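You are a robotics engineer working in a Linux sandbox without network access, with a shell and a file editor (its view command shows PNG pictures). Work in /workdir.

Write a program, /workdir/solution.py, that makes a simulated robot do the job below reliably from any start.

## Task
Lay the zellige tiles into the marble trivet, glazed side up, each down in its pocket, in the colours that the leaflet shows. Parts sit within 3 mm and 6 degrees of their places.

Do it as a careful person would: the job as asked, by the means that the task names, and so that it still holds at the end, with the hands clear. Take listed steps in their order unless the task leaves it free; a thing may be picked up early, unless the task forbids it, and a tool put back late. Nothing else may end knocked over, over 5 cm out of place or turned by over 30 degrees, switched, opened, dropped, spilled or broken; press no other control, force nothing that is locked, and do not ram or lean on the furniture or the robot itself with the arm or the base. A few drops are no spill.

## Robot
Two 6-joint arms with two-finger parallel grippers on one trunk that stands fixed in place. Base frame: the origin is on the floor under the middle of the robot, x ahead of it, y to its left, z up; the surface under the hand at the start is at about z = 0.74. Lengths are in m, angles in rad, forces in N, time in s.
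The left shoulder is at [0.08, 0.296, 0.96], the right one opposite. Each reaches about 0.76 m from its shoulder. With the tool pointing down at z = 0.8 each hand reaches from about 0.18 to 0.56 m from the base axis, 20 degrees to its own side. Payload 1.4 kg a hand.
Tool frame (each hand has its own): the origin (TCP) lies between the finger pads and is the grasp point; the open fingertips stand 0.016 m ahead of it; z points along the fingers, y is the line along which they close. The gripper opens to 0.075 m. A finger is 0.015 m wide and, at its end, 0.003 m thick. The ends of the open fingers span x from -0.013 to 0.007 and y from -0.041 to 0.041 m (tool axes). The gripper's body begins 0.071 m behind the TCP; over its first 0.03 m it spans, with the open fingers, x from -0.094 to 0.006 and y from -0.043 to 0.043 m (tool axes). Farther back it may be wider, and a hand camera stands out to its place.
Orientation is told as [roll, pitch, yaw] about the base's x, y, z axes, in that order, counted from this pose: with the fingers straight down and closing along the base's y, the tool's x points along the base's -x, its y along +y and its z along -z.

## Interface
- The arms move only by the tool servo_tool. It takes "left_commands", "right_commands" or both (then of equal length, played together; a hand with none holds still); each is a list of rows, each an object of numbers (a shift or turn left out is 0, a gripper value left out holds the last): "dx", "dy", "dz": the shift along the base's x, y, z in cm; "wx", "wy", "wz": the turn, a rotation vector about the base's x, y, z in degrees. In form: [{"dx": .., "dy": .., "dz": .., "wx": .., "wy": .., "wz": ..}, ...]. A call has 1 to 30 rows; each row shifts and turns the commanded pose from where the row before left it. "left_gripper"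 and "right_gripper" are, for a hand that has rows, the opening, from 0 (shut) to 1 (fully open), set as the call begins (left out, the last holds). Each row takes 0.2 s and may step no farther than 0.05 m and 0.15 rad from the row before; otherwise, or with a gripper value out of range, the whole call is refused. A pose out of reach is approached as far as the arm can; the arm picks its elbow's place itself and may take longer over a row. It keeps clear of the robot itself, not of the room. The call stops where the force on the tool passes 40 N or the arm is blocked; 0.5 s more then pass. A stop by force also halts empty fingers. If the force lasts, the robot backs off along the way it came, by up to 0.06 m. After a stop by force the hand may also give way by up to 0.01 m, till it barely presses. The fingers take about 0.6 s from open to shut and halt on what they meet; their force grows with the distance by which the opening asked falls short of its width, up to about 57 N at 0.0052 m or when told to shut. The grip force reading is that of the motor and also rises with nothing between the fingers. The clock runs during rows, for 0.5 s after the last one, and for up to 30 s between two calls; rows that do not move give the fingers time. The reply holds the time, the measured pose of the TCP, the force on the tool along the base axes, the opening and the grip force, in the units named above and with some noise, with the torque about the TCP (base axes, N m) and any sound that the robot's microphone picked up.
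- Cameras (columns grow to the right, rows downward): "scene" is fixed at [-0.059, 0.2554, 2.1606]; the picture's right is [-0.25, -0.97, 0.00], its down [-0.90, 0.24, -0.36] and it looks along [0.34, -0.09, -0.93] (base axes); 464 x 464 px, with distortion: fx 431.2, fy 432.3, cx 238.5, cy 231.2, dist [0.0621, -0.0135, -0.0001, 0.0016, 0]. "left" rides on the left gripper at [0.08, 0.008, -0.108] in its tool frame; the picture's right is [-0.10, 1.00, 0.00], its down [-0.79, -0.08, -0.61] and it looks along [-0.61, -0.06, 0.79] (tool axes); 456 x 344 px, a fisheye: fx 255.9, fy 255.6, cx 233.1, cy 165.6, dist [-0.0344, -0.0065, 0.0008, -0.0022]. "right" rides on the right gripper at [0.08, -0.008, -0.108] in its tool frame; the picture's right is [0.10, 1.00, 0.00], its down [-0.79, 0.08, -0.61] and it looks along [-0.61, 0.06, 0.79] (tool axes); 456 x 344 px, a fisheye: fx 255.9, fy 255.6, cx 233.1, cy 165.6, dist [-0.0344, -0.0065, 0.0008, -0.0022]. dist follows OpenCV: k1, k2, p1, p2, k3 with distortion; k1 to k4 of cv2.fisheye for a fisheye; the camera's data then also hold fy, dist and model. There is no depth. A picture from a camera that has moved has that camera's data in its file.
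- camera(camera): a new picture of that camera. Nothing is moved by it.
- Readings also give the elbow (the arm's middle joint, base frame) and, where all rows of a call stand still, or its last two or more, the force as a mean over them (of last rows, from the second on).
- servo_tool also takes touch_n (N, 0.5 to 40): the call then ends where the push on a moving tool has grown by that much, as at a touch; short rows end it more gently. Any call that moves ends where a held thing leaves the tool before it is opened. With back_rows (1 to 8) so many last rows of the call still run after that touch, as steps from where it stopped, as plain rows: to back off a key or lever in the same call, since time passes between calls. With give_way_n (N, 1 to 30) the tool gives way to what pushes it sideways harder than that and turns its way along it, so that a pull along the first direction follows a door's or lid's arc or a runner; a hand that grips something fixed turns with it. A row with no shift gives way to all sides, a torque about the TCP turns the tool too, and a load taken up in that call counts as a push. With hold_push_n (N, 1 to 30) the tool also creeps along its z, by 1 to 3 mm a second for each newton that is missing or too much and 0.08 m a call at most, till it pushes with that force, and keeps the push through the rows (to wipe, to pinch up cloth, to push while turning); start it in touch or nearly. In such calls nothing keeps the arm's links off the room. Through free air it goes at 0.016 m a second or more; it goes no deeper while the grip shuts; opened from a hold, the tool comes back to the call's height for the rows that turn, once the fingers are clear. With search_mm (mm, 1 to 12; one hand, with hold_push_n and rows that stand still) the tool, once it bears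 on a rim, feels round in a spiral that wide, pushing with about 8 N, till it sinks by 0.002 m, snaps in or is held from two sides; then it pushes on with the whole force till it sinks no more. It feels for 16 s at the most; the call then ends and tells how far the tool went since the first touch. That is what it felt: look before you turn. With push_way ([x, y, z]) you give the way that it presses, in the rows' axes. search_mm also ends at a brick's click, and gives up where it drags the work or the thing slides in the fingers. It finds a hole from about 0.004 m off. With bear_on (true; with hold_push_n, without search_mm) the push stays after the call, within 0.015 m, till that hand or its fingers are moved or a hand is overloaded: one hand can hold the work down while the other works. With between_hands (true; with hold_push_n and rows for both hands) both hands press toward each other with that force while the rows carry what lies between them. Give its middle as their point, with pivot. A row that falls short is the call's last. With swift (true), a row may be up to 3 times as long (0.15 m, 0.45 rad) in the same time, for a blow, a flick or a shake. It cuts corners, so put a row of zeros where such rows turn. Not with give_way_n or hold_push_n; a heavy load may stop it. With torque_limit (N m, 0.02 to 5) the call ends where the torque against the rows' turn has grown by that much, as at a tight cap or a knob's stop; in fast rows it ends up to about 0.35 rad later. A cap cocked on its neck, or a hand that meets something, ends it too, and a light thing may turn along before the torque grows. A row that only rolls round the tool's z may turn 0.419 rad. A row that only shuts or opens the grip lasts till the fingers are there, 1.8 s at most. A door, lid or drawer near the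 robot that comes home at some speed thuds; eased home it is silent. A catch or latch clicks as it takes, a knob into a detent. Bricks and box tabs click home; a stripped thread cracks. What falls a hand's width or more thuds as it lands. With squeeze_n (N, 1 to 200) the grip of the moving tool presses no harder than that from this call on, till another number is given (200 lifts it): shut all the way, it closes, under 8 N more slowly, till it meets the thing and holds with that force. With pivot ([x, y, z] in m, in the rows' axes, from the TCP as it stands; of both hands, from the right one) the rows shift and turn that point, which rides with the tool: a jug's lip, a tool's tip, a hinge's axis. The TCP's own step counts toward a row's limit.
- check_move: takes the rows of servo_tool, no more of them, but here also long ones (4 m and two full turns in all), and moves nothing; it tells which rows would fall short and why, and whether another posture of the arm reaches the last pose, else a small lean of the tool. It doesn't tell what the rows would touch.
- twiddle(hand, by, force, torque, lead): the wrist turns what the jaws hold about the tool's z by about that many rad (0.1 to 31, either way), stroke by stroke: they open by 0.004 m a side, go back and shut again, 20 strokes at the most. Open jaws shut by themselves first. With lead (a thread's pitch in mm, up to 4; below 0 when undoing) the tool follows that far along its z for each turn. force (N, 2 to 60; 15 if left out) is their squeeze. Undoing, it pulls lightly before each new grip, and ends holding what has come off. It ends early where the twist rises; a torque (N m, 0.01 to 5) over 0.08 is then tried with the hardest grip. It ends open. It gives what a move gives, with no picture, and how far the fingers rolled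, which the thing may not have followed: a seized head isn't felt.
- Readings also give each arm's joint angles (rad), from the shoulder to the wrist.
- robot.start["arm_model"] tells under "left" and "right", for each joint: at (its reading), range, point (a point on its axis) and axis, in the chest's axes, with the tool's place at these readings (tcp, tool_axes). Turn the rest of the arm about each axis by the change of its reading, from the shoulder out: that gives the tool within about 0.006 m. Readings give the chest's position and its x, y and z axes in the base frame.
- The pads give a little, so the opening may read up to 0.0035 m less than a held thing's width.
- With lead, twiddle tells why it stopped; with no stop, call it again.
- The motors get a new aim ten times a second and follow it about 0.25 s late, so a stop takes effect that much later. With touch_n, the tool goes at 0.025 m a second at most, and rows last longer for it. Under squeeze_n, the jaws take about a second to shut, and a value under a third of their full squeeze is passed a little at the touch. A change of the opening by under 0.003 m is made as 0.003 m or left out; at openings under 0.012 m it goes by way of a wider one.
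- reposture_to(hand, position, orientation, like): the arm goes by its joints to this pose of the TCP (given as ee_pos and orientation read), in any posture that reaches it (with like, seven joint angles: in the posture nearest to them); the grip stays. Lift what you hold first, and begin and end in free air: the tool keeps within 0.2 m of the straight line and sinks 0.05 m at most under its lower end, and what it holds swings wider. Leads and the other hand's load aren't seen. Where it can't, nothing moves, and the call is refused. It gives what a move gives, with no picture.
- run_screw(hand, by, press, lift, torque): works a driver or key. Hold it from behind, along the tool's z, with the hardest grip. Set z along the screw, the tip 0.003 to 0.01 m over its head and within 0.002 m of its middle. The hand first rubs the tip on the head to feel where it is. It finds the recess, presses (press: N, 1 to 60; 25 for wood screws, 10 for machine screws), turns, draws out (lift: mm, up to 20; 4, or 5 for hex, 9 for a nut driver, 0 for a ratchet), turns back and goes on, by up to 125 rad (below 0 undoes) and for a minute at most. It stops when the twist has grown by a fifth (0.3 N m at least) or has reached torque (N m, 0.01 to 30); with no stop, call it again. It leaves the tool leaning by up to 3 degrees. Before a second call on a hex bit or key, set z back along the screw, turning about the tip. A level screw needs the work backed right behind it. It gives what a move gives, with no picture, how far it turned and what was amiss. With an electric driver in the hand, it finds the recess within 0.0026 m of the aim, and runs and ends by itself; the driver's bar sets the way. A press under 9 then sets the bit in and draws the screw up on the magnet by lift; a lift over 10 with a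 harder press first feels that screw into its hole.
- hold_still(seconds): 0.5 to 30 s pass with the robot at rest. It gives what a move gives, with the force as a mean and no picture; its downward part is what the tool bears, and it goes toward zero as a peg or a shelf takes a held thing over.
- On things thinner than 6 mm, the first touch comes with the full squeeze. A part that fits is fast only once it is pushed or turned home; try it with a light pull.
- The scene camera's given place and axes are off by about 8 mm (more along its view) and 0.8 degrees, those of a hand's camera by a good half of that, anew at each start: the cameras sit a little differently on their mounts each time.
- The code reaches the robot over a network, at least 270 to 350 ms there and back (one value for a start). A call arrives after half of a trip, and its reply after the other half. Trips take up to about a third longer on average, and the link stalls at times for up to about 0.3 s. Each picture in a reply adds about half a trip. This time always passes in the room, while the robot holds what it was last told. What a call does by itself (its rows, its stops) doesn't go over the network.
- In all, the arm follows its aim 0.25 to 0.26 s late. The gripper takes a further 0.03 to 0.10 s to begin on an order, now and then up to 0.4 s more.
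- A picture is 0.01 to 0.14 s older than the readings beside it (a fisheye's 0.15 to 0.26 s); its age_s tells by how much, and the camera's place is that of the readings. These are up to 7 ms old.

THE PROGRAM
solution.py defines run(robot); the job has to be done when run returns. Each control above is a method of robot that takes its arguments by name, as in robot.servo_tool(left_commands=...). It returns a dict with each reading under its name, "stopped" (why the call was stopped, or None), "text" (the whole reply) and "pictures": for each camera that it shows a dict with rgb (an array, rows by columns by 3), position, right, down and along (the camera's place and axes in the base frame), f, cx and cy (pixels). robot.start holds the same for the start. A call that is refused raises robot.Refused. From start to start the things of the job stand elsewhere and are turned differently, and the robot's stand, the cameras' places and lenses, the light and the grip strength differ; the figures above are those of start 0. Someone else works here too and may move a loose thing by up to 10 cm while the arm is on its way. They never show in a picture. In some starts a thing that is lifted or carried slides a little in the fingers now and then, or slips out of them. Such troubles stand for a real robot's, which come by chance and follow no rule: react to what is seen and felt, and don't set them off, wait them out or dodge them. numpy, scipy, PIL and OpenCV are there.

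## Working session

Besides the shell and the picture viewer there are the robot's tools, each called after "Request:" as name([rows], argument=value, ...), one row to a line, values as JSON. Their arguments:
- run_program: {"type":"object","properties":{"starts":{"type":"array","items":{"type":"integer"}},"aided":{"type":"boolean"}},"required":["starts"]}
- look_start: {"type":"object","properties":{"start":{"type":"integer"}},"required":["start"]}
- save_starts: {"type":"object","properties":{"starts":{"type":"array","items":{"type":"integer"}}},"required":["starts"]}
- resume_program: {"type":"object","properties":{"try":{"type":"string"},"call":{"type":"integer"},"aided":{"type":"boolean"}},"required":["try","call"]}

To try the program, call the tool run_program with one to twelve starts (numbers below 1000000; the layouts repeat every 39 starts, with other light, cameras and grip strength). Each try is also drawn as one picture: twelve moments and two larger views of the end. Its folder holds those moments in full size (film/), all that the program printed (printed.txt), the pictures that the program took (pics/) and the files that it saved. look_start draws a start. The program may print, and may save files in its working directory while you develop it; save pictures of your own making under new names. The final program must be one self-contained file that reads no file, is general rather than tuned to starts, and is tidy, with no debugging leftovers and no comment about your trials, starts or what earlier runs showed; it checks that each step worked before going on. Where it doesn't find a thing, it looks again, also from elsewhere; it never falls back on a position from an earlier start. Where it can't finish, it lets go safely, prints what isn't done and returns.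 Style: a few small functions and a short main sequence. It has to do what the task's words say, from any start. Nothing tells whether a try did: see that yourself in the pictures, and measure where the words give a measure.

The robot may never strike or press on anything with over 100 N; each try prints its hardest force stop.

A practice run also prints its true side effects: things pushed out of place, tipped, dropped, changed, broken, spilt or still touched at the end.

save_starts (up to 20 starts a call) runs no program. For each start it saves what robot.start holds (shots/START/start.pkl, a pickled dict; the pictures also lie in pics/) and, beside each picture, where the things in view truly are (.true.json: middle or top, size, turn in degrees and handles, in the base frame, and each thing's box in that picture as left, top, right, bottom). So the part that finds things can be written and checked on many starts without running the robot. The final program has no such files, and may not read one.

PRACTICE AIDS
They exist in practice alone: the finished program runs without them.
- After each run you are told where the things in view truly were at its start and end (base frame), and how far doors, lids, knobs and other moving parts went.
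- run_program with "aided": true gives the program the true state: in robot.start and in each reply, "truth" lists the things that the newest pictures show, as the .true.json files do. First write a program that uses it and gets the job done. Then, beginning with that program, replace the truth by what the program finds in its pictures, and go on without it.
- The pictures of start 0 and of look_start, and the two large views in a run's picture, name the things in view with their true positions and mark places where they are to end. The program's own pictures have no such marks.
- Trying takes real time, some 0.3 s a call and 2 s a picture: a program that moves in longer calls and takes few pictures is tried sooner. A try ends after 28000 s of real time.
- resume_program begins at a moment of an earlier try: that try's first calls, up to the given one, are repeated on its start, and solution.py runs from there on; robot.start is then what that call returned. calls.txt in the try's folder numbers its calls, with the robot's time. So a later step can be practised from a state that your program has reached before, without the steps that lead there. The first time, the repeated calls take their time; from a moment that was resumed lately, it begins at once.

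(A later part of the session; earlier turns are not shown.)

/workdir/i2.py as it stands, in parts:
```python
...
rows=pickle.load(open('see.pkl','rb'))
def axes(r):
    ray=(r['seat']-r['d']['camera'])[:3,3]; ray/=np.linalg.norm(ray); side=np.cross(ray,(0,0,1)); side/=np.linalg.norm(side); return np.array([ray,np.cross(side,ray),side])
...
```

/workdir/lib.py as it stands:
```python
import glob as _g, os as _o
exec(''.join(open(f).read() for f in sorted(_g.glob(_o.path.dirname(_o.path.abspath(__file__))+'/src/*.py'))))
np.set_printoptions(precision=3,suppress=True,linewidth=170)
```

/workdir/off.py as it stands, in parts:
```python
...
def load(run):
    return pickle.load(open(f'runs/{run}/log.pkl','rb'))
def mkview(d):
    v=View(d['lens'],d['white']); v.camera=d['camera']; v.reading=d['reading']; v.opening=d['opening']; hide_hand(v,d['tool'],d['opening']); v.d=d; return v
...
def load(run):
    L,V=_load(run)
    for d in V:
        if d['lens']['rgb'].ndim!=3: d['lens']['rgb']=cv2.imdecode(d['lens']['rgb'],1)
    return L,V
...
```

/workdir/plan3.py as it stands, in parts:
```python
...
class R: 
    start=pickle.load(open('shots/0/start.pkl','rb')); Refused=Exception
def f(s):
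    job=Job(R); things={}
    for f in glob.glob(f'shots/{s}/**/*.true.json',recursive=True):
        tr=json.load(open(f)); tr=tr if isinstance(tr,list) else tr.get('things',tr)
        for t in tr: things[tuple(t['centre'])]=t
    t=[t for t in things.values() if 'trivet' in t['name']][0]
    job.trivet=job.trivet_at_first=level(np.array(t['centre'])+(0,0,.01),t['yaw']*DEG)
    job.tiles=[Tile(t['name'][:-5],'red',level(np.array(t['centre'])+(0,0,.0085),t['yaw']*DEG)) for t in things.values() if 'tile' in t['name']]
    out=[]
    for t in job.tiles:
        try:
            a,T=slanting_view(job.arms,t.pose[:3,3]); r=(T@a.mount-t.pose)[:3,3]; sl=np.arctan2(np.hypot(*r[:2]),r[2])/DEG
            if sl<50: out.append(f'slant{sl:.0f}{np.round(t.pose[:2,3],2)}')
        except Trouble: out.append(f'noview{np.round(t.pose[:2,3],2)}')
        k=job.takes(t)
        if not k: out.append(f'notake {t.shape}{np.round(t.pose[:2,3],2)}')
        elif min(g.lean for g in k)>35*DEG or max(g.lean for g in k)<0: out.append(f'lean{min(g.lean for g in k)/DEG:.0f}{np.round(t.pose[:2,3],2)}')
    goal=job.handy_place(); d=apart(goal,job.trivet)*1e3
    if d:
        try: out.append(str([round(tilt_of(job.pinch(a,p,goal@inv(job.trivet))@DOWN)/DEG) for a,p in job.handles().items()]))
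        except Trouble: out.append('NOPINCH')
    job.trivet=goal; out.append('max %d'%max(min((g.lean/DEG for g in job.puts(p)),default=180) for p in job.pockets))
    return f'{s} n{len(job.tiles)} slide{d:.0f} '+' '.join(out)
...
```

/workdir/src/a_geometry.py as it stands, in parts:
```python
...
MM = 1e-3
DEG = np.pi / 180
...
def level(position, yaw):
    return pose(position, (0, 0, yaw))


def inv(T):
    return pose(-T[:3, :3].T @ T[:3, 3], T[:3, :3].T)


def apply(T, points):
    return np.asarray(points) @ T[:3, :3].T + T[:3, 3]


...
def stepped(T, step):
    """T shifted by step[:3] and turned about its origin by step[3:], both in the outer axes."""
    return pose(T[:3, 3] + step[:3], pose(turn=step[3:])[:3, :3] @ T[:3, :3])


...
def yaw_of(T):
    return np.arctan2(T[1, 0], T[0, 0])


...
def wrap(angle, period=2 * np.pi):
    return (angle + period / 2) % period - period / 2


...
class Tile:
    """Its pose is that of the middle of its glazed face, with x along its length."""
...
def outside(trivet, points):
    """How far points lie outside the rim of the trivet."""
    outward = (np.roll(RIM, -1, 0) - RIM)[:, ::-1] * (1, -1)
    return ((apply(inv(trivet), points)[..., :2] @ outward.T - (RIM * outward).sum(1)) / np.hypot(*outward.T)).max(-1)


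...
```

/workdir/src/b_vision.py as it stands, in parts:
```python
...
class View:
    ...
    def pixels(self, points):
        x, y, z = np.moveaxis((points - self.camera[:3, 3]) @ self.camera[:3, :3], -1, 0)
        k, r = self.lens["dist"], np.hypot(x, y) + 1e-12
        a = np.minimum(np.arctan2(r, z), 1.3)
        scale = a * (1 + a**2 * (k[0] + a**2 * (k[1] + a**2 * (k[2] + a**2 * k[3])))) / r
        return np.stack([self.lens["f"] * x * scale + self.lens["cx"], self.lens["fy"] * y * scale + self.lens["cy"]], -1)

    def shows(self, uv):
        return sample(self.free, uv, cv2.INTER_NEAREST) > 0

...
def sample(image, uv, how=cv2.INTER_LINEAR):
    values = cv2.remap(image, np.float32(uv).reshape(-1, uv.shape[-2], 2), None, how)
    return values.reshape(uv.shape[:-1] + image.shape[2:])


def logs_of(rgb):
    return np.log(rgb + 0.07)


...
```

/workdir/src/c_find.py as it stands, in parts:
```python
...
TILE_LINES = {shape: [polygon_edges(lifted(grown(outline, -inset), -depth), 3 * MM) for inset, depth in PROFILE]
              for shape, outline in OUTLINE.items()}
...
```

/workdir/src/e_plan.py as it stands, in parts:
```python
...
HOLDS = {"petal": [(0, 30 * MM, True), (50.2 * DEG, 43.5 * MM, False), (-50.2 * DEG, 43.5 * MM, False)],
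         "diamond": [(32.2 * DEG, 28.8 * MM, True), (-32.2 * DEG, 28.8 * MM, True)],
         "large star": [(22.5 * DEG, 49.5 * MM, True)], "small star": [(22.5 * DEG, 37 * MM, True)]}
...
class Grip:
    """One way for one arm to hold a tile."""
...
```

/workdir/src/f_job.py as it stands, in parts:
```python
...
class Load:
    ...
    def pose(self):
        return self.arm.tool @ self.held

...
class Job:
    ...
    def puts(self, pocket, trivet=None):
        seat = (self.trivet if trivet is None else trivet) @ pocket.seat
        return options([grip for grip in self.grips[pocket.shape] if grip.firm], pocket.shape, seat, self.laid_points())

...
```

```bash
cd /workdir && cat > i4.py <<'E'
from i2 import *
DEP=np.arange(8,16.1,.5)
def prof(v,shape,T):
    pts,_,out=np.moveaxis(TILE_LINES[shape][1],1,0); eye=apply(inv(T),v.camera[:3,3]); rays=eye-pts; f=(rays*out).sum(1)/np.linalg.norm(rays,axis=1)
    k=(f>.6*f.max())&v.shows(v.pixels(apply(T,pts)))
    P=pts[k][None]*(1,1,0)-DEP[:,None,None]*MM*np.array([0,0,1])
    return logs_of(sample(v.rgb,v.pixels(apply(T,P)))),f[k].mean()
R=[]
for a,b in zip(rows,rows[1:]):
    if b['who']!='insert' or a['who']=='insert' or a['view']!=b['view']-1: continue
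    va,vb=mkview(a['d']),mkview(b['d']); pa,f=prof(va,a['shape'],a['T']); pb,_=prof(vb,a['shape'],b['d']['tool']@inv(a['d']['tool'])@a['T'])
    ra,rb=[np.median(p[...,0]-p[...,2],1) for p in (pa,pb)]; db=np.median(pb[...,2]-pa[...,2],1)
    R.append((b,ra,rb,db,f))
if __name__=='__main__':
  for b,ra,rb,db,f in sorted(R,key=lambda r:(r[0]['tz']>1.5,r[0]['colour'],r[0]['th']))[::1]:
    if b['tz']>1.5 or hash(b['view'])%4==0: print(f"{b['run'][1:3]}_{b['run'][9:]:2} {b['view']:3} {b['colour'][:3]}{b['shape'][0]} z{b['tz']:2.0f} th{b['th']:.0f} f{f:.2f} hover",ra[2:13:2],'press',rb[2:13:2],'dB',db[2:13:2])
E
python3 i4.py
```

```text
27_33 168 blad z 1 th34 f0.38 hover [0.3 0.3 0.2 0.1 0.1 0.1] press [0.1 0.  0.  0.  0.  0. ] dB [0.6 0.8 0.9 1.  1.  1. ]
23_28 160 blad z 0 th43 f0.49 hover [0.4 0.5 0.5 0.5 0.6 0.5] press [0.3 0.1 0.1 0.  0.  0. ] dB [-0.2  0.3  0.7  1.1  1.4  1.5]
27_37 156 blad z 0 th44 f0.55 hover [0.4 0.5 0.5 0.5 0.5 0.5] press [0.1 0.1 0.1 0.1 0.1 0.1] dB [0.4 0.5 0.5 0.5 0.8 1.2]
27_10 172 blad z 0 th53 f0.68 hover [0.4 0.5 0.6 0.6 0.6 0.6] press [ 0.1  0.   0.   0.  -0.  -0.1] dB [0.5 0.9 1.1 1.3 1.6 2. ]
23_3  164 blad z 0 th55 f0.70 hover [0.4 0.5 0.6 0.6 0.7 0.6] press [ 0.1 -0.  -0.  -0.1 -0.1 -0.1] dB [0.5 1.1 1.2 1.6 2.4 2.6]
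27_37 168 blad z 0 th62 f0.76 hover [0.3 0.4 0.5 0.6 0.6 0.5] press [-0.1 -0.1 -0.1 -0.1 -0.1 -0.1] dB [1.5 1.5 1.5 1.6 1.7 1.8]
27_10  80 blup z 1 th33 f0.26 hover [0.3 0.4 0.5 0.5 0.4 0.3] press [0.4 0.3 0.2 0.2 0.1 0.1] dB [-0.1  0.2  0.6  1.   1.2  1.2]
23_11  60 blup z 0 th42 f0.28 hover [0.1 0.2 0.2 0.3 0.3 0.3] press [-0. -0. -0. -0. -0.  0.] dB [0.1 0.4 0.6 0.9 1.2 1.3]
23_3   40 blup z 0 th44 f0.29 hover [-0.   0.1  0.1  0.2  0.3  0.3] press [-0.1 -0.  -0.  -0.  -0.   0. ] dB [-0.   0.1  0.3  0.5  0.7  0.9]
27_37  60 blup z 0 th45 f0.31 hover [0.  0.2 0.3 0.3 0.4 0.3] press [0.1 0.1 0.1 0.1 0.  0. ] dB [-0.4 -0.2  0.1  0.5  0.8  1.2]
27_33  40 blup z 0 th45 f0.31 hover [0.1 0.2 0.3 0.3 0.3 0.3] press [-0.   0.   0.   0.   0.   0.1] dB [0.2 0.4 0.6 0.9 1.  1.1]
23_3   60 blup z 0 th68 f0.49 hover [-0.3  0.   0.4  0.5  0.6  0.5] press [-0.1  0.4  0.6  0.7  0.7  0.7] dB [-0.3 -0.1  0.2  0.4  0.4  0.5]
23_10  68 blup z 0 th68 f0.51 hover [-0.1  0.3  0.5  0.5  0.5  0.4] press [0.3 0.7 0.9 1.  1.1 1.1] dB [-0.2  0.2  0.5  0.5  0.3  0.2]
27_37  72 blup z 0 th69 f0.51 hover [-0.4  0.   0.3  0.5  0.5  0.5] press [0.2 0.6 0.8 0.8 0.9 0.9] dB [-0.2 -0.   0.1  0.3  0.3  0.3]
27_21  56 blup z 0 th69 f0.50 hover [-0.3  0.2  0.5  0.6  0.5  0.5] press [-0.2 -0.1 -0.   0.   0.   0. ] dB [-0.2  0.2  0.4  0.6  0.8  1. ]
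23_3   76 grep z 0 th36 f0.30 hover [0.3 0.3 0.3 0.2 0.2 0.1] press [ 0.1  0.1  0.   0.  -0.  -0. ] dB [0.2 0.5 0.8 0.9 0.9 0.9]
27_10 112 grep z 0 th46 f0.31 hover [0.3 0.3 0.4 0.4 0.4 0.3] press [0.1 0.1 0.  0.  0.  0. ] dB [-0.   0.3  0.7  1.1  1.4  1.4]
27_37  88 grep z 0 th55 f0.40 hover [0.3 0.4 0.4 0.4 0.4 0.3] press [0. 0. 0. 0. 0. 0.] dB [0.5 0.7 0.9 1.1 1.5 1.7]
23_10 120 grep z 1 th66 f0.50 hover [0.2 0.4 0.5 0.6 0.6 0.5] press [0.1 0.1 0.1 0.1 0.1 0.1] dB [-0.4 -0.2  0.1  0.2  0.3  0.5]
27_21  96 grep z 1 th76 f0.54 hover [0.1 0.4 0.6 0.6 0.6 0.5] press [0.1 0.1 0.1 0.1 0.1 0.1] dB [-0.3  0.2  0.4  0.5  0.7  0.7]
23_10 208 yeld z 0 th43 f0.48 hover [0.7 0.7 0.7 0.6 0.5 0.4] press [0.4 0.2 0.1 0.1 0.1 0.1] dB [0.1 0.5 0.7 0.8 0.9 1. ]
23_28 116 yeld z 0 th43 f0.49 hover [0.8 0.8 0.7 0.6 0.5 0.4] press [0.3 0.2 0.1 0.1 0.1 0.1] dB [0.3 0.8 0.9 1.  1.1 1.2]
23_28 104 yeld z 0 th45 f0.57 hover [0.7 0.6 0.5 0.5 0.4 0.3] press [0.5 0.2 0.1 0.  0.  0. ] dB [0.1 0.5 0.9 1.1 1.3 1.4]
23_3  100 yeld z 0 th45 f0.50 hover [1.  0.9 0.8 0.7 0.5 0.4] press [0.7 0.3 0.2 0.2 0.2 0.2] dB [-0.2  0.4  0.7  0.9  1.1  1.2]
27_37 140 yeld z 0 th54 f0.65 hover [0.7 0.6 0.5 0.5 0.5 0.4] press [0.5 0.2 0.1 0.1 0.1 0.1] dB [-0.1  0.2  0.3  0.5  0.6  0.8]
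23_10 238 blad z 3 th42 f0.56 hover [0.5 0.5 0.6 0.6 0.6 0.5] press [0.4 0.5 0.4 0.3 0.2 0.1] dB [-0.1 -0.1 -0.   0.3  0.7  1. ]
27_33 159 blad z 7 th44 f0.58 hover [0.3 0.4 0.4 0.4 0.5 0.4] press [0.3 0.4 0.4 0.4 0.4 0.2] dB [ 0.1 -0.1 -0.1 -0.1  0.   0.6]
27_21 279 blad z 5 th61 f0.71 hover [0.1 0.3 0.5 0.6 0.6 0.6] press [0.2 0.4 0.5 0.6 0.6 0.4] dB [-0.3 -0.4 -0.3 -0.2 -0.3 -0. ]
27_21 301 blad z 3 th66 f0.81 hover [0.4 0.5 0.7 0.7 0.7 0.7] press [0.4 0.6 0.5 0.2 0.1 0.1] dB [-0.4 -0.6 -0.3  0.3  0.6  0.7]
27_21 305 blad z 3 th67 f0.82 hover [0.2 0.5 0.7 0.7 0.7 0.7] press [0.3 0.5 0.5 0.3 0.1 0.1] dB [-0.5 -0.4 -0.3  0.3  0.7  0.8]
27_21 303 blad z 3 th67 f0.81 hover [0.3 0.6 0.7 0.8 0.7 0.7] press [0.4 0.5 0.5 0.2 0.1 0.1] dB [-0.4 -0.4 -0.3  0.3  0.7  0.8]
27_21 293 blad z 3 th67 f0.82 hover [0.3 0.5 0.7 0.7 0.7 0.7] press [0.4 0.6 0.5 0.2 0.1 0.1] dB [-0.4 -0.5 -0.2  0.4  0.8  0.8]
27_21 295 blad z 3 th67 f0.81 hover [0.4 0.5 0.7 0.8 0.7 0.7] press [0.4 0.6 0.4 0.2 0.1 0.1] dB [-0.6 -0.6 -0.2  0.5  0.6  0.7]
23_10 257 blad z 7 th67 f0.84 hover [-0.4  0.1  0.4  0.5  0.5  0.6] press [ 0.1  0.3  0.4  0.4 -0.2 -0.4] dB [-0.7 -0.4 -0.3 -0.2  0.6  1.5]
23_10 260 blad z 2 th69 f0.84 hover [0.2 0.3 0.4 0.5 0.5 0.5] press [-0.5 -0.5 -0.5 -0.6 -0.6 -0.6] dB [1.7 1.3 1.2 1.3 1.5 1.6]
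23_10  63 blup z 7 th67 f0.51 hover [-0.   0.3  0.5  0.5  0.5  0.4] press [-0.   0.3  0.5  0.5  0.5  0.4] dB [-0.1 -0.1 -0.2 -0.2 -0.2 -0.3]
27_21  76 blup z 2 th73 f0.53 hover [-0.1  0.3  0.5  0.6  0.6  0.5] press [0.3 0.8 1.  1.  1.1 1.1] dB [-0.3 -0.3 -0.2 -0.1 -0.2 -0.2]
27_10  91 grep z 3 th23 f0.18 hover [0.1 0.1 0.1 0.1 0.1 0.1] press [0.1 0.1 0.1 0.1 0.1 0. ] dB [-0.   0.   0.2  0.3  0.4  0.5]
27_33  91 grep z 7 th52 f0.39 hover [0.2 0.4 0.4 0.5 0.5 0.4] press [0.2 0.4 0.4 0.4 0.3 0.2] dB [-0.  -0.1 -0.1 -0.1  0.1  0.5]
27_33  99 grep z 7 th53 f0.40 hover [0.2 0.4 0.4 0.4 0.4 0.4] press [0.2 0.4 0.4 0.4 0.3 0.2] dB [-0.  -0.1 -0.2 -0.2 -0.   0.3]
27_33  96 grep z 7 th53 f0.40 hover [0.2 0.4 0.4 0.4 0.4 0.3] press [0.2 0.4 0.4 0.4 0.3 0.2] dB [-0.1 -0.1 -0.2 -0.2 -0.   0.3]
27_37 101 grep z 2 th67 f0.49 hover [0.2 0.5 0.5 0.5 0.5 0.3] press [0.3 0.4 0.4 0.7 0.8 0.9] dB [-0.3 -0.3 -0.   0.1  0.2  0.3]
23_0   30 redl z 2 th46 f0.56 hover [0.6 0.6 0.6 0.6 0.5 0.4] press [0.6 0.6 0.5 0.2 0.1 0.1] dB [-0.4 -0.3 -0.1  0.4  0.8  1. ]
23_3  112 yeld z11 th39 f0.45 hover [ 0.1  0.   0.  -0.  -0.  -0. ] press [0. 0. 0. 0. 0. 0.] dB [ 1.   0.6  0.3  0.1  0.  -0. ]
23_3  109 yeld z11 th42 f0.55 hover [0.6 0.6 0.6 0.5 0.5 0.5] press [0.6 0.5 0.5 0.5 0.5 0.6] dB [-0.1 -0.1 -0.1 -0.1 -0.2 -0.2]
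27_33 126 yeld z 7 th43 f0.49 hover [0.7 0.8 0.7 0.6 0.5 0.6] press [0.7 0.7 0.7 0.6 0.4 0.2] dB [0.  0.  0.  0.  0.2 0.8]
27_33 128 yeld z 7 th43 f0.50 hover [0.8 0.8 0.7 0.6 0.5 0.4] press [0.7 0.7 0.7 0.5 0.4 0.2] dB [-0.  -0.1 -0.1 -0.1  0.1  0.5]
27_33 121 yeld z 7 th45 f0.52 hover [0.8 0.8 0.7 0.6 0.5 0.4] press [0.7 0.7 0.6 0.5 0.4 0.2] dB [-0.1 -0.1 -0.1 -0.1  0.1  0.5]
27_33 115 yeld z 8 th45 f0.59 hover [0.7 0.7 0.7 0.7 0.6 0.5] press [0.7 0.7 0.7 0.7 0.6 0.5] dB [-0.  -0.  -0.1 -0.1 -0.1 -0.1]
23_3  117 yeld z 7 th52 f0.63 hover [0.8 0.7 0.7 0.6 0.5 0.4] press [0.8 0.7 0.6 0.6 0.5 0.3] dB [-0.3 -0.3 -0.2 -0.3 -0.3 -0.2]
23_28 147 yeld z 7 th55 f0.72 hover [0.6 0.7 0.6 0.5 0.5 0.5] press [0.6 0.7 0.6 0.6 0.5 0.5] dB [-0.  -0.  -0.  -0.  -0.  -0.1]
27_21 132 yeld z 4 th71 f0.78 hover [1.1 0.9 0.7 0.7 0.7 0.7] press [ 0.7  0.2 -0.1 -0.1 -0.2 -0.2] dB [-0.3  0.2  0.6  0.8  0.8  0.9]
27_21 122 yeld z 4 th71 f0.78 hover [1.1 0.9 0.8 0.7 0.7 0.7] press [ 0.7  0.3 -0.1 -0.2 -0.2 -0.2] dB [-0.1  0.1  0.5  0.6  0.8  0.7]
27_21 127 yeld z 3 th71 f0.78 hover [1.1 0.9 0.7 0.7 0.7 0.6] press [ 0.2 -0.1 -0.2 -0.2 -0.2 -0.2] dB [0.2 0.5 0.6 0.7 0.7 0.7]
27_21 147 yeld z 7 th74 f0.88 hover [ 0.4 -0.2 -0.5 -0.5 -0.6 -0.6] press [ 0.5 -0.2 -0.5 -0.5 -0.6 -0.6] dB [-0. -0.  0.  0.  0.  0.]
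27_21 159 yeld z 7 th74 f0.87 hover [-0.4 -0.5 -0.6 -0.6 -0.6 -0.6] press [-0.5 -0.6 -0.6 -0.6 -0.6 -0.6] dB [0.4 0.1 0.1 0.1 0.1 0.1]
27_21 162 yeld z 7 th76 f0.89 hover [1.  0.8 0.6 0.6 0.7 0.6] press [ 0.9  0.7  0.6  0.5  0.2 -0.3] dB [-0.1 -0.3 -0.3 -0.3  0.1  0.9]
```

```bash
cd /workdir && ls old; grep -n "def pinch" -A75 old/src_v4/f_job.py | sed -n 1,100p; grep -h slid runs/02*/trace.txt runs/019*/trace.txt | cut -c1-170
```

```text
src_v1
src_v2
src_v3
src_v4
340:    def pinch(self, arm, motion):
341-        """A pose in which the arm holds the marble between an empty pocket and the rim, as far to its side as can be."""
342-        seats = [self.trivet @ p.seat @ pose((HANDLES[p.shape], 0, -PROUD - 6 * MM)) for p in self.empty()
343-                 if p.shape == "small star" or p.colour == "yellow" and abs(p.seat[0, 3]) < MM]
344-        seat = max(seats, key=lambda T: arm.side * np.sin(yaw_of(T)))
345-        for lean in LEANS:
346-            tool = tips_at(seat[:3, 3], yaw_of(seat) - arm.side * np.pi / 2, lean)
347-            if can_work(arm, tool) and can_work(arm, motion @ tool):
348-                return tool
349-        raise Trouble("the trivet cannot be taken hold of")
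350-
351-    def slide_trivet(self, goal):
352-        """Both hands take some of the trivet's weight and slide it."""
353-        start, step = self.trivet, step_to(self.trivet, goal)
354-        holds = {arm: self.pinch(arm, goal @ inv(start)) for arm in self.arms}
355-        self.use(None)
356-        for arm, tool in holds.items():
357-            arm.travel(shifted(tool, z=20 * MM), opening=40 * MM)
358-            for height in (12 * MM, 12 * MM):
359-                arm.approach(shifted(tool, z=height))
360-            arm.steer(tool)
361-            arm.follow([], rest=5, opening=0, squeeze_n=200)
362-        way = [pose((0, 0, 7 * MM))] + [shifted(stepped(start, s * step), z=14 * MM) @ inv(start) for s in np.linspace(0, 1, 10)]
363-        play({arm: [motion @ arm.aim for motion in way] for arm in self.arms}, rest=3)
364-        play({arm: arm.line(arm.tool, 1)[-1:] for arm in self.arms}, rest=2)
365-        play({arm: [] for arm in self.arms}, rest=3, opening=32 * MM)
366-        left, right = (arm.tool @ inv(holds[arm]) @ start for arm in self.arms)
367-        self.trivet = stepped(left, step_to(left, right) / 2)
368-        for arm in self.arms:
369-            arm.rise(0.85, rest=4)
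370-        self.locate_trivet([arm.look() for arm in self.arms])
371-
372-    def bring_within_reach(self):
373-        """Slides the trivet a little nearer if its far pockets are out of reach."""
374-        if self.lean_needed(self.trivet) <= 34 * DEG:
375-            return
376-        goals = [(self.lean_needed(goal) + 0.2 * abs(turn), goal) for turn in np.array([0, 11, -11, 22, -22]) * DEG
377-                 for goal in [stepped(self.trivet_at_first, np.array([-43 * MM, 0, 0, 0, 0, turn]))]
378-                 if not turn or all(outside(goal, tile.pose[:3, 3]) > 60 * MM for tile in self.tiles)]
379-        goal = min(goals, key=first)[1]
380-        for _ in range(3):
381-            if np.abs(step_to(self.trivet, goal) / ([6 * MM] * 3 + [3 * DEG] * 3)).max() < 1:
382-                break
383-            self.slide_trivet(goal)
384-
385-    # ------------------------------------------------------------ the whole
386-
387-    def recover(self):
388-        """Puts down what is still held, and brings both hands up and clear."""
389-        if self.load and self.load.is_held():
390-            self.set_down(self.detour(self.load.tile, {self.load.grip: (0, None)})[3])
391-        self.load = None
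392-        for arm in self.arms:
393-            if apply(arm.tool, TIP)[2] < TRAVEL_Z - 15 * MM:
394-                let_go(arm)
395-        for arm in self.arms:
396-            arm.rise(0.85, rest=2)
397-            arm.reset(arm.tool)
398-
399-    def work(self):
400-        """Lays what is still to be laid, and checks the whole afterwards."""
401-        if self.troubles:
402-            self.recover()
403-        if self.trivet is None:
404-            self.get_bearings()
405-        self.survey()
406-        if len(self.empty()) == len(self.pockets):
407-            self.bring_within_reach()
408-        for _ in range(120):
409-            if not self.to_do():
410-                self.survey()
411-            if not self.to_do():
412-                break
413-            self.advance(self.to_do()[0].kind)
414-
415-
slid [561.7 -13.  760. ] y103 t0 -> [522.4 -11.5 760. ] y113 t0 goal [517.  -13.2 760. ] y114 t0
slid [563.3 -11.7 760. ] y103 t0 -> [484.4  -9.8 760. ] y102 t0 goal [481.  -11.1 760. ] y103 t0
slid [484.1 -11.2 760. ] y102 t0 -> [510.4 -10.6 760. ] y100 t0 goal [531.  -11.1 760. ] y103 t0
slid [513.6 -11.4 760. ] y99 t0 -> [512.2 -11.1 760. ] y99 t0 goal [531.  -11.1 760. ] y103 t0
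slid [512.2 -11.1 760. ] y99 t0 -> [512.6 -11.4 760. ] y99 t0 goal [531.  -11.1 760. ] y103 t0
    self.slide_to(shifted(self.trivet_at_first, x=-30 * MM))
  File "solution.py", line 1319, in slide_to
    self.slide_trivet(goal)
  File "solution.py", line 1296, in slide_trivet
slid [597.5 116.9 760. ] y175 t0 -> [595.5 117.4 760. ] y175 t0 goal [487.  116.3 760. ] y175 t0
slid [595.5 117.4 760. ] y175 t0 -> [593.2 117.5 760. ] y176 t0 goal [487.  116.3 760. ] y175 t0
slid [593.2 117.5 760. ] y176 t0 -> [586.4 119.2 760. ] y179 t0 goal [487.  116.3 760. ] y175 t0
```

```bash
cd /workdir && cat sl1.py; python3 sl1.py 027_start10 | cut -c1-220 | head -50
```

```text
from off import *
import sys
for run in sys.argv[1:]:
    M=pickle.load(open(f'runs/{run}/moves.pkl','rb')); print(run); n=0
    for m in M:
        if 'slide_trivet' in m['who'][:3] and (m['who'][0]=='slide_trivet' or m['options'].get('squeeze_n')):
            print(m['call'],'LR'[m['side']<0],m['n'],'tip',apply(m['tool'],TIP)*1e3,'aim-tool',step_to(m['tool'],m['aim'])[:3]*1e3,'F',np.array(m['force']),f"w{m['w']*1e3:.1f}",'LEFT' if 'left the tool' in m['text'] else ''); n+=1
            if n>=int(24): break
027_start10
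67 L 0 tip [525.1 163.7 754.8] aim-tool [ 1.1 -1.  -1.3] F [-4.   1.1  2.3] w16.1 
73 R 0 tip [ 603.6 -184.3  754.8] aim-tool [ 1.2  0.6 -2. ] F [4.4 1.  3.9] w16.1 
74 L 14 tip [447.3 162.9 756.5] aim-tool [-3.4  0.3 11. ] F [  7.9  -2.5 -11.2] w16.1 
74 R 14 tip [ 524.1 -182.4  757.1] aim-tool [-1.3 -0.7  9.8] F [ 10.7   2.3 -14.7] w16.1 
75 L 1 tip [447.3 163.3 753.9] aim-tool [ 0.  -0.4  2.6] F [ 0.1  1.1 -1.1] w16.1 
75 R 1 tip [ 523.3 -183.1  755. ] aim-tool [0.8 0.6 2. ] F [ 3.1  0.3 -4.5] w16.1 
76 L 0 tip [446.9 163.1 753.9] aim-tool [ 0.4 -0.2  2.6] F [ 4.2 -1.1  0.2] w32.2 
76 R 0 tip [ 523.3 -182.7  755. ] aim-tool [0.8 0.2 2. ] F [ 0.9  0.3 -1.2] w31.9 
683 L 0 tip [446.5 163.9 753.2] aim-tool [ 2.2 -5.2  0.2] F [-4.3  1.7  1.5] w16.1 
688 R 0 tip [ 523.5 -184.4  754.7] aim-tool [0.9 0.8 1.9] F [-4.8 -2.1  1.1] w16.1 
689 L 9 tip [482.2 164.9 757.4] aim-tool [11.2 -6.3 10.1] F [-12.5   2.5 -15.4] w16.1 
689 R 9 tip [ 543.8 -187.8  756.7] aim-tool [27.5  4.3 13.4] F [-13.9  -1.5  -7.7] w16.1 
690 L 1 tip [480.4 166.1 755.2] aim-tool [ 1.7 -1.2  2.2] F [-2.6 -0.7 -1.4] w16.1 
690 R 1 tip [ 541.3 -188.1  755.1] aim-tool [2.4 0.2 1.6] F [5.1 0.7 4.5] w16.1 
691 L 0 tip [479.2 167.3 754.4] aim-tool [ 2.9 -2.5  2.9] F [-1.2  0.1 -1.9] w32.2 
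691 R 0 tip [ 542.7 -188.2  754.6] aim-tool [1.1 0.3 2.1] F [0.5 0.4 1.2] w31.9 
704 L 0 tip [478.6 164.8 754. ] aim-tool [ 2.3 -4.4 -0.2] F [-4.7  0.3  0.8] w16.1 
709 R 0 tip [ 543.8 -185.1  756.2] aim-tool [-0.5  0.6  1.2] F [-5.6 -1.7  1.9] w15.8 
710 L 9 tip [483.  165.3 755.7] aim-tool [0. 0. 0.] F [ 0.4  0.5 -2.7] w16.1 LEFT
710 R 9 tip [ 570.2 -185.1  770.6] aim-tool [0. 0. 0.] F [-0.7  0.6 -0.4] w0.0 LEFT
778 L 0 tip [486.6 165.3 753.7] aim-tool [ 1.1 -0.7 -3.1] F [-5.9  2.4  1.9] w16.1 
783 R 0 tip [ 543.3 -186.6  754.4] aim-tool [ 1.4 -0.5 -2.2] F [-5.9 -2.4  1.3] w16.1 
784 L 9 tip [487.6 166.  756.4] aim-tool [ 5.4 -3.2  8.2] F [-11.6   2.9 -13. ] w16.1 
784 R 9 tip [ 544.1 -188.6  756.9] aim-tool [28.3  3.9  8.8] F [-13.6  -1.4  -7.3] w15.8 
```

```bash
cd /workdir && cat > plan4.py <<'E'
from off import *
import glob,json
from multiprocessing import Pool
class R: 
    start=pickle.load(open('shots/0/start.pkl','rb')); Refused=Exception
import lib
def setup(s):
    job=Job(R); things={}
    for f in glob.glob(f'shots/{s}/**/*.true.json',recursive=True):
        tr=json.load(open(f)); tr=tr if isinstance(tr,list) else tr.get('things',tr)
        for t in tr: things[tuple(t['centre'])]=t
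    t=[t for t in things.values() if 'trivet' in t['name']][0]
    job.trivet=job.trivet_at_first=level(np.array(t['centre'])+(0,0,.01),t['yaw']*DEG)
    job.tiles=[Tile(t['name'][:-5],'red',level(np.array(t['centre'])+(0,0,.0085),t['yaw']*DEG)) for t in things.values() if 'tile' in t['name']]
    return job
def f(s):
    job=setup(s)
    job.grips={shape:[Grip(arm,*hold,lean) for arm in job.arms for hold in holds for lean in np.r_[0,10,20,27,30:50:2]*DEG] for shape,holds in HOLDS.items()}
    def need(T): 
        far=sorted(job.pockets,key=lambda p:-(T@p.seat)[0,3])[:4]
        return [round(min((g.lean/DEG for g in job.puts(p,T)),default=99)) for p in far]
    o=f'{s} {job.trivet[:2,3]*1e3} y{wrap(yaw_of(job.trivet),np.pi)/DEG:.0f} {need(job.trivet)}'
    if max(need(job.trivet))>34:
        for turn in (0,12,-12,24,-24):
            g=stepped(job.trivet,np.array([-.043,0,0,0,0,turn*DEG])); o+=f' | {turn} {need(g)[:2]} c{min(outside(g,t.pose[:3,3]) for t in job.tiles)*1e3:.0f}'
    return o
if __name__=='__main__': print('\n'.join(Pool(2).map(f,range(39))))
E
python3 plan4.py
```

```text
0 [510. 130.] y-78 [27, 27, 20, 0]
1 [560.  80.] y-78 [36, 42, 32, 27] | 0 [27, 34] c79 | 12 [34, 27] c79 | -12 [30, 30] c83 | 24 [32, 30] c90 | -24 [32, 27] c74
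2 [510.  30.] y-78 [30, 32, 27, 20]
3 [510.  30.] y-78 [30, 32, 27, 20]
4 [560.  30.] y-78 [40, 44, 38, 32] | 0 [32, 34] c79 | 12 [36, 30] c87 | -12 [34, 32] c85 | 24 [36, 27] c90 | -24 [36, 27] c80
5 [510.  30.] y-78 [30, 32, 27, 20]
6 [476. 110.] y14 [27, 20, 20, 20]
7 [550.  97.] y-3 [99, 36, 27, 34] | 0 [38, 27] c97 | 12 [36, 27] c90 | -12 [40, 30] c84 | 24 [32, 27] c68 | -24 [42, 27] c67
8 [510. -20.] y-78 [36, 27, 30, 27] | 0 [27, 20] c79 | 12 [20, 27] c85 | -12 [27, 0] c85 | 24 [27, 20] c90 | -24 [27, 27] c79
9 [493.  15.] y1 [42, 30, 27, 20] | 0 [32, 27] c117 | 12 [30, 20] c114 | -12 [34, 27] c96 | 24 [27, 20] c99 | -24 [30, 20] c91
10 [560. -20.] y-78 [46, 38, 40, 40] | 0 [36, 27] c79 | 12 [30, 34] c85 | -12 [34, 27] c85 | 24 [32, 27] c90 | -24 [32, 32] c79
11 [510.  30.] y-78 [30, 32, 27, 20]
12 [560. 130.] y-78 [32, 36, 27, 27] | 0 [27, 27] c79 | 12 [30, 27] c85 | -12 [27, 27] c85 | 24 [27, 34] c90 | -24 [27, 20] c79
13 [510.  30.] y-78 [30, 32, 27, 20]
14 [510.  30.] y-78 [30, 32, 27, 20]
15 [515. -87.] y-11 [38, 27, 32, 27] | 0 [27, 20] c64 | 12 [30, 20] c65 | -12 [27, 27] c54 | 24 [34, 27] c57 | -24 [20, 20] c36
16 [510.  80.] y-78 [27, 32, 27, 0]
17 [510.  30.] y-78 [30, 32, 27, 20]
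18 [560. -20.] y-78 [46, 38, 40, 40] | 0 [36, 27] c79 | 12 [30, 34] c85 | -12 [34, 27] c85 | 24 [32, 27] c90 | -24 [32, 32] c79
19 [560. -20.] y-78 [46, 38, 40, 40] | 0 [36, 27] c79 | 12 [30, 34] c87 | -12 [34, 27] c85 | 24 [32, 27] c90 | -24 [32, 32] c80
20 [510.  30.] y-78 [30, 32, 27, 20]
21 [601. 114.] y-5 [99, 99, 38, 44] | 0 [99, 38] c82 | 12 [46, 34] c89 | -12 [99, 40] c65 | 24 [44, 32] c87 | -24 [99, 32] c60
22 [560.  30.] y-78 [40, 44, 38, 32] | 0 [32, 34] c79 | 12 [36, 30] c87 | -12 [34, 32] c85 | 24 [36, 27] c90 | -24 [36, 27] c80
23 [510.  80.] y-78 [27, 32, 27, 0]
24 [559.  35.] y-2 [99, 42, 34, 42] | 0 [46, 34] c118 | 12 [42, 30] c115 | -12 [99, 36] c100 | 24 [38, 30] c101 | -24 [42, 30] c107
25 [403.  34.] y-2 [27, 20, 0, 0]
26 [510.  30.] y-78 [30, 32, 27, 20]
27 [560. -20.] y-78 [46, 38, 40, 40] | 0 [36, 27] c93 | 12 [30, 34] c89 | -12 [34, 27] c85 | 24 [32, 27] c90 | -24 [32, 32] c93
28 [478. -75.] y4 [34, 27, 20, 27]
29 [510. -70.] y-78 [30, 27, 27, 30]
30 [490. -98.] y-9 [32, 20, 27, 20]
31 [510. -70.] y-78 [30, 27, 27, 30]
32 [508.  11.] y1 [46, 34, 27, 27] | 0 [36, 27] c114 | 12 [32, 27] c103 | -12 [36, 27] c95 | 24 [27, 27] c94 | -24 [30, 20] c92
33 [430.  16.] y3 [27, 20, 0, 0]
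34 [464.   3.] y-12 [34, 27, 20, 20]
35 [560.  30.] y-78 [40, 44, 38, 32] | 0 [32, 34] c79 | 12 [36, 30] c79 | -12 [34, 32] c79 | 24 [36, 27] c86 | -24 [36, 27] c80
36 [459. -59.] y-5 [30, 20, 27, 0]
37 [510.  30.] y-78 [30, 32, 27, 20]
38 [510. 130.] y-78 [27, 27, 20, 0]
```

```bash
cd /workdir && cat > i5.py <<'E'
from i2 import *
for r in rows:
    tool=r['d']['tool']; g=apply(r['guess'],(0,0,-.0085)); e=(g-r['tc'])*1e3; A=axes(r)
    if np.linalg.norm((A@e)[1:])>2.8 or r['ttilt']>6 or r['clear']<.5: print(r['run'],r['view'],r['who'],r['colour'],r['shape'],f"th{r['th']:.0f} clear {r['clear']:.2f} guess err",A@e,'fit err',r['err'],'true tilt',r['ttilt'],f"w{r['d']['opening']*1e3:.1f}")
E
python3 i5.py; grep -h TROUBLE runs/019*/trace.txt runs/02*/trace.txt | sed 's/call.*//' | sort | uniq -c | sort -rn | cut -c1-160; grep -v '^    trivet\|^       ' runs/023_start3/trace.txt | grep -B12 -A14 'see v107' | cut -c1-150
```

```text
023_start0 28 line_up red large star th40 clear 0.63 guess err [-1.2 -5.   0.5] fit err [-1.5 -0.9  0.2] true tilt 0 w48.7
023_start11 64 line_up blue petal th56 clear 0.89 guess err [ 3.  -2.9  0. ] fit err [ 2.9 -0.4 -0.2] true tilt 0 w29.0
023_start28 62 insert blue petal th72 clear 0.49 guess err [ 0.6 -0.9  0.5] fit err [ 0.6 -0.9  0.4] true tilt 1 w29.2
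023_start28 93 insert green petal th73 clear 0.49 guess err [ 2.1 -0.2 -0.3] fit err [ 2.2 -0.7 -0. ] true tilt 1 w28.9
023_start28 122 line_up yellow diamond th51 clear 0.91 guess err [3.6 3.  3.6] fit err [3.6 3.  3.6] true tilt 2 w27.8
023_start3 106 line_up yellow diamond th39 clear 0.38 guess err [7.7 0.9 1.3] fit err [ 7.8 -0.4  1.2] true tilt 23 w30.3
023_start3 107 line_up yellow diamond th40 clear 0.49 guess err [7.8 0.5 1.8] fit err [7.7 1.6 1.8] true tilt 23 w30.3
023_start3 108 line_up yellow diamond th41 clear 0.49 guess err [7.4 1.5 2.1] fit err [7.4 1.8 2.1] true tilt 23 w30.3
023_start3 109 insert yellow diamond th42 clear 0.54 guess err [7.7 2.3 1.7] fit err [ 7.8 -0.1  1.7] true tilt 22 w30.3
023_start3 110 line_up yellow diamond th39 clear 0.47 guess err [ 5.1 -0.9  1.8] fit err [ 5.7 -8.7  1.5] true tilt 22 w30.3
023_start3 111 line_up yellow diamond th36 clear 0.39 guess err [ 5.7 -7.5  1.2] fit err [  6.  -12.9   1. ] true tilt 22 w30.3
023_start3 112 insert yellow diamond th39 clear 0.63 guess err [ 5.2 -8.4  0.7] fit err [ 5.2 -7.3  0.8] true tilt 22 w30.3
023_start3 149 line_up black diamond th39 clear 0.57 guess err [ 5.6 -6.7  0.3] fit err [ 5.3 -1.   0.5] true tilt 1 w27.9
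023_start3 151 line_up black diamond th38 clear 0.61 guess err [ 5.9 -7.4  0.6] fit err [ 5.6 -0.9  1. ] true tilt 1 w27.9
023_start3 153 line_up black diamond th37 clear 0.43 guess err [ 5.6 -6.1  0.2] fit err [  6.1 -12.9   0. ] true tilt 1 w27.9
023_start3 154 line_up black diamond th36 clear 0.47 guess err [  6.1 -12.8   0.5] fit err [ 5.9 -6.2  0.9] true tilt 1 w27.9
023_start3 155 insert black diamond th43 clear 0.72 guess err [ 5.6 -7.6  0.4] fit err [ 5.9 -0.8  0.8] true tilt 1 w27.9
027_start21 91 insert green petal th67 clear 0.47 guess err [ 2.9 -1.7 -0.3] fit err [ 2.9 -1.5 -0.3] true tilt 0 w29.2
027_start21 95 line_up green petal th70 clear 0.72 guess err [ 4.5 -2.9 -0. ] fit err [ 4.4 -0.3 -0.2] true tilt 0 w29.2
027_start21 143 line_up yellow diamond th74 clear 0.25 guess err [-7.5  6.1  0.2] fit err [-6.6 -4.3  0.3] true tilt 2 w27.7
027_start21 144 line_up yellow diamond th74 clear 0.31 guess err [-7.5  5.9 -0. ] fit err [-6.4 -4.4  0. ] true tilt 2 w27.7
027_start21 145 line_up yellow diamond th74 clear 0.27 guess err [-7.6  5.6 -0.4] fit err [-6.5 -4.6 -0.4] true tilt 2 w27.7
027_start21 146 line_up yellow diamond th74 clear 0.24 guess err [-7.4  6.   0.2] fit err [-6.4 -3.3  0.3] true tilt 2 w27.7
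027_start21 147 insert yellow diamond th74 clear 0.22 guess err [-8.1  5.7 -0.2] fit err [-7.  -3.8 -0.1] true tilt 2 w27.7
027_start21 148 line_up yellow diamond th73 clear 0.36 guess err [ 3.   5.9 -0.4] fit err [ 4.1 -4.8 -0.1] true tilt 2 w27.7
027_start21 149 line_up yellow diamond th75 clear 0.20 guess err [3.7 5.5 0.4] fit err [ 4.4 -3.5  0.5] true tilt 1 w27.7
027_start21 150 insert yellow diamond th78 clear 0.58 guess err [2.8 4.9 0.1] fit err [2.7 5.3 0.1] true tilt 2 w27.7
027_start21 151 line_up yellow diamond th74 clear 0.25 guess err [-10.9   5.2   0.2] fit err [-9.8 -4.2  0.4] true tilt 2 w27.7
027_start21 152 line_up yellow diamond th74 clear 0.20 guess err [-11.2   5.3  -0.4] fit err [-10.3  -2.9  -0.4] true tilt 2 w27.7
027_start21 153 line_up yellow diamond th74 clear 0.19 guess err [-10.8   5.2   0.1] fit err [-9.6 -5.4  0.3] true tilt 3 w27.7
027_start21 154 line_up yellow diamond th74 clear 0.25 guess err [-10.7   5.1   0.1] fit err [-9.7 -3.3  0.2] true tilt 2 w27.7
027_start21 155 line_up yellow diamond th74 clear 0.18 guess err [-11.5   5.    0.1] fit err [-10.3  -5.    0.2] true tilt 2 w27.7
027_start21 156 line_up yellow diamond th74 clear 0.20 guess err [-11.    5.   -0.1] fit err [-9.8 -5.6  0.1] true tilt 3 w27.7
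027_start21 157 line_up yellow diamond th74 clear 0.31 guess err [-11.4   5.1  -0.5] fit err [-10.4  -2.6  -0.6] true tilt 2 w27.7
027_start21 158 line_up yellow diamond th74 clear 0.47 guess err [-11.8   4.8  -0.1] fit err [-10.5  -7.4   0.1] true tilt 2 w27.7
027_start21 159 insert yellow diamond th74 clear 0.74 guess err [-9.9 -7.1  0.2] fit err [-9.9 -0.5  0.2] true tilt 1 w27.7
027_start21 291 line_up black diamond th63 clear 0.77 guess err [ 1.9 -3.1 -0.6] fit err [ 1.8 -0.6 -0.7] true tilt 1 w28.1
027_start33 166 line_up black diamond th32 clear 0.90 guess err [-0.4 -0.7 -0.6] fit err [-0.3 -0.3 -0.4] true tilt 8 w28.4
027_start33 167 line_up black diamond th32 clear 0.90 guess err [-0.7 -1.1 -0.4] fit err [-0.7 -1.  -0.3] true tilt 7 w28.4
027_start33 168 insert black diamond th34 clear 0.81 guess err [ 0.  -0.6  0.1] fit err [0.1 0.1 0.1] true tilt 7 w28.4
      9 !! TROUBLE the blue petal is not felt where it was 
      7 !! TROUBLE the right hand did not get where it was sent 
      7     if STATE['troubles'] > MAX_TROUBLES: raise RuntimeError('too many troubles')
      5 !! TROUBLE the trivet is not where it was 
      5 !! TROUBLE no loose yellow diamond was found 
      4 !! TROUBLE the trivet cannot be taken hold of 
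      4 !! TROUBLE the fingers do not get down beside the blue petal 
      3 !! TROUBLE the blue petal is not seen where it was 
      2 !! TROUBLE the yellow diamond is not where it seemed to be 
      2 !! TROUBLE the green petal is not seen where it was 
      2 !! TROUBLE stopped in row 10 (left hand): it sank and bears again, or is held from two sides; the commanded pose is now the measured one 
      2 !! TROUBLE something is in the way of the right hand 
      2 !! TROUBLE a tile lies out of reach 
      1 !! TROUBLE the yellow diamond stood on its side 
      1 !! TROUBLE the yellow diamond cannot be moved 
      1 !! TROUBLE the yellow diamond at 90 degrees does not lie in its pocket 
      1 !! TROUBLE the yellow diamond at 180 degrees does not lie in its pocket 
      1 !! TROUBLE the yellow diamond at 180 degrees does not go down into its pocket 
      1 !! TROUBLE the right hand does not hold its tile 
      1 !! TROUBLE the red large star is not seen where it was 
      1 !! TROUBLE the blue petal is not where it seemed to be 
      1 !! TROUBLE the black diamond is not where it seemed to be 
      1 !! TROUBLE the black diamond at 225 degrees does not go down into its pocket 
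      1 !! TROUBLE stopped in row 9 (right hand): the held thing left the tool; the commanded pose is now the measured one 
      1 !! TROUBLE stopped in row 6 (right hand): the held thing left the tool; the commanded pose is now the measured one 
      1 !! TROUBLE stopped in row 5 (right hand): the held thing left the tool; the commanded pose is now the measured one 
      1 !! TROUBLE stopped in row 11 (right hand): the held thing left the tool; the commanded pose is now the measured one 
      1 !! TROUBLE stopped in row 10 (right hand): the held thing left the tool; the commanded pose is now the measured one 
      1 !! TROUBLE something is in the way of the left hand 
      1 !! TROUBLE servo_tool was refused: row 1 steps farther than a row can; nothing moved 
    see v100 0.81 [-0.   0.2 -0.1 -0.5 -0.5  0. ]  err[-3.5 -6.2 -0.6] tilt 1/0
   insert True [-0.3 -0.   0.2 -0.7 -0.5 -0.1] F [ 1.4 -1.3  9.4] w27.9
    offset_in v101 0.89 [-0.4  0.1  0.  -0.  -0.  -0.1]  err[-2.  -5.3  1.1] tilt 0/0
t=882 call 359 right lean 10 w29 yellow diamond [ 426.8 -464.2  757.3] y4 t22
    locate v102 0.65 [ 6.  -3.1 -1.6  0.   0.   1.1]  err[-9.5 -7.  -8.2] tilt 22/0
    locate v103 0.65 [-3.5  0.4  2.9 -0.   0.  -3.2]  err[-13.1  -6.7  -5.3] tilt 22/0
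    locate v104 0.70 [-0.   0.6 -0.1  0.  -0.  -3.8]  err[-13.3  -6.2  -5.4] tilt 22/0
    locate v105 0.73 [ 1.4  1.  -0.3  0.   0.   1. ]  err[-11.9  -5.2  -5.7] tilt 22/0
   lined 4 el2.03 [-5.7  3.9  2.8 -1.2] [ 1.  -3.1 -3.5  3. ] [ 1.2 -0.3  1.5  4.6] [-0.   0.   0.  -0.7]
   width 30.3 held [-0.8 -0.   1.2]
    -> yellow diamond at 90 degrees [409.7   3.8 769.5] y11 t0
    see v106 0.38 [-0.7 -0.7 -0.9  0.  -0.  -0. ]  err[-0.3 -4.8 -6.5] tilt 0/23
    see v107 0.49 [ 0.6  0.5  0.7 -0.   0.  -0. ]  err[ 0.8 -4.3 -5.3] tilt 0/23
    see v108 0.49 [ 0.2  0.2  0.2  0.  -0.   0. ]  err[ 0.  -2.7 -4.4] tilt 0/23
   lined 3 el1.30 [ 1.6  2.7  2.6 -0.4] [ 1.4  0.8  1.1 -0.4] [-0.4 -0.3 -1.3  0.2]
    see v109 0.54 [-1.3 -1.2 -1.7 -0.  -0.   0. ]  err[-0.9 -3.9 -6.6] tilt 0/22
   insert False [-2.9 -2.3  7.5  0.1  0.1  0.1] F [1.6 0.9 7.6] w30.3
    see v110 0.47 [-4.3 -3.8 -5.4  0.2 -0.2  0. ]  err[ -5.4 -10.8 -10. ] tilt 1/22
    see v111 0.39 [-3.1 -2.9 -3.4  0.2 -0.2  0. ]  err[ -8.  -13.2 -12.6] tilt 0/22
   lined 2 el1.19 [-3.4 -2.8 -3.8 -0.6] [ 0.  -0.1  1.  -0.4]
    see v112 0.63 [ 0.7  0.5  0.7  0.1 -0.2  0. ]  err[-5.4 -9.9 -9.5] tilt 0/22
   insert True [-0.2 -0.7  2.4 -0.1  0.1 -0.3] F [-1.3 -0.8  7.3] w30.3
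    offset_in v113 0.90 [ 0.1 -0.1 -0.  -0.   0.  -0.5]  err[-2.  -7.1  1.3] tilt 0/0
t=952 call 395 right lean 20 w29 yellow diamond [ 454.1 -245.   761.4] y91 t0
   felt -0.2 F 8.1
    locate v114 0.82 [ 1.6 -0.8  0.   0.  -0.   0.8]  err[-9.2 -5.8 -3.3] tilt 0/0
    locate v115 0.81 [-0.5 -1.2  0.  -0.   0.   0.2]  err[-9.7 -6.9 -3.3] tilt 0/0
```

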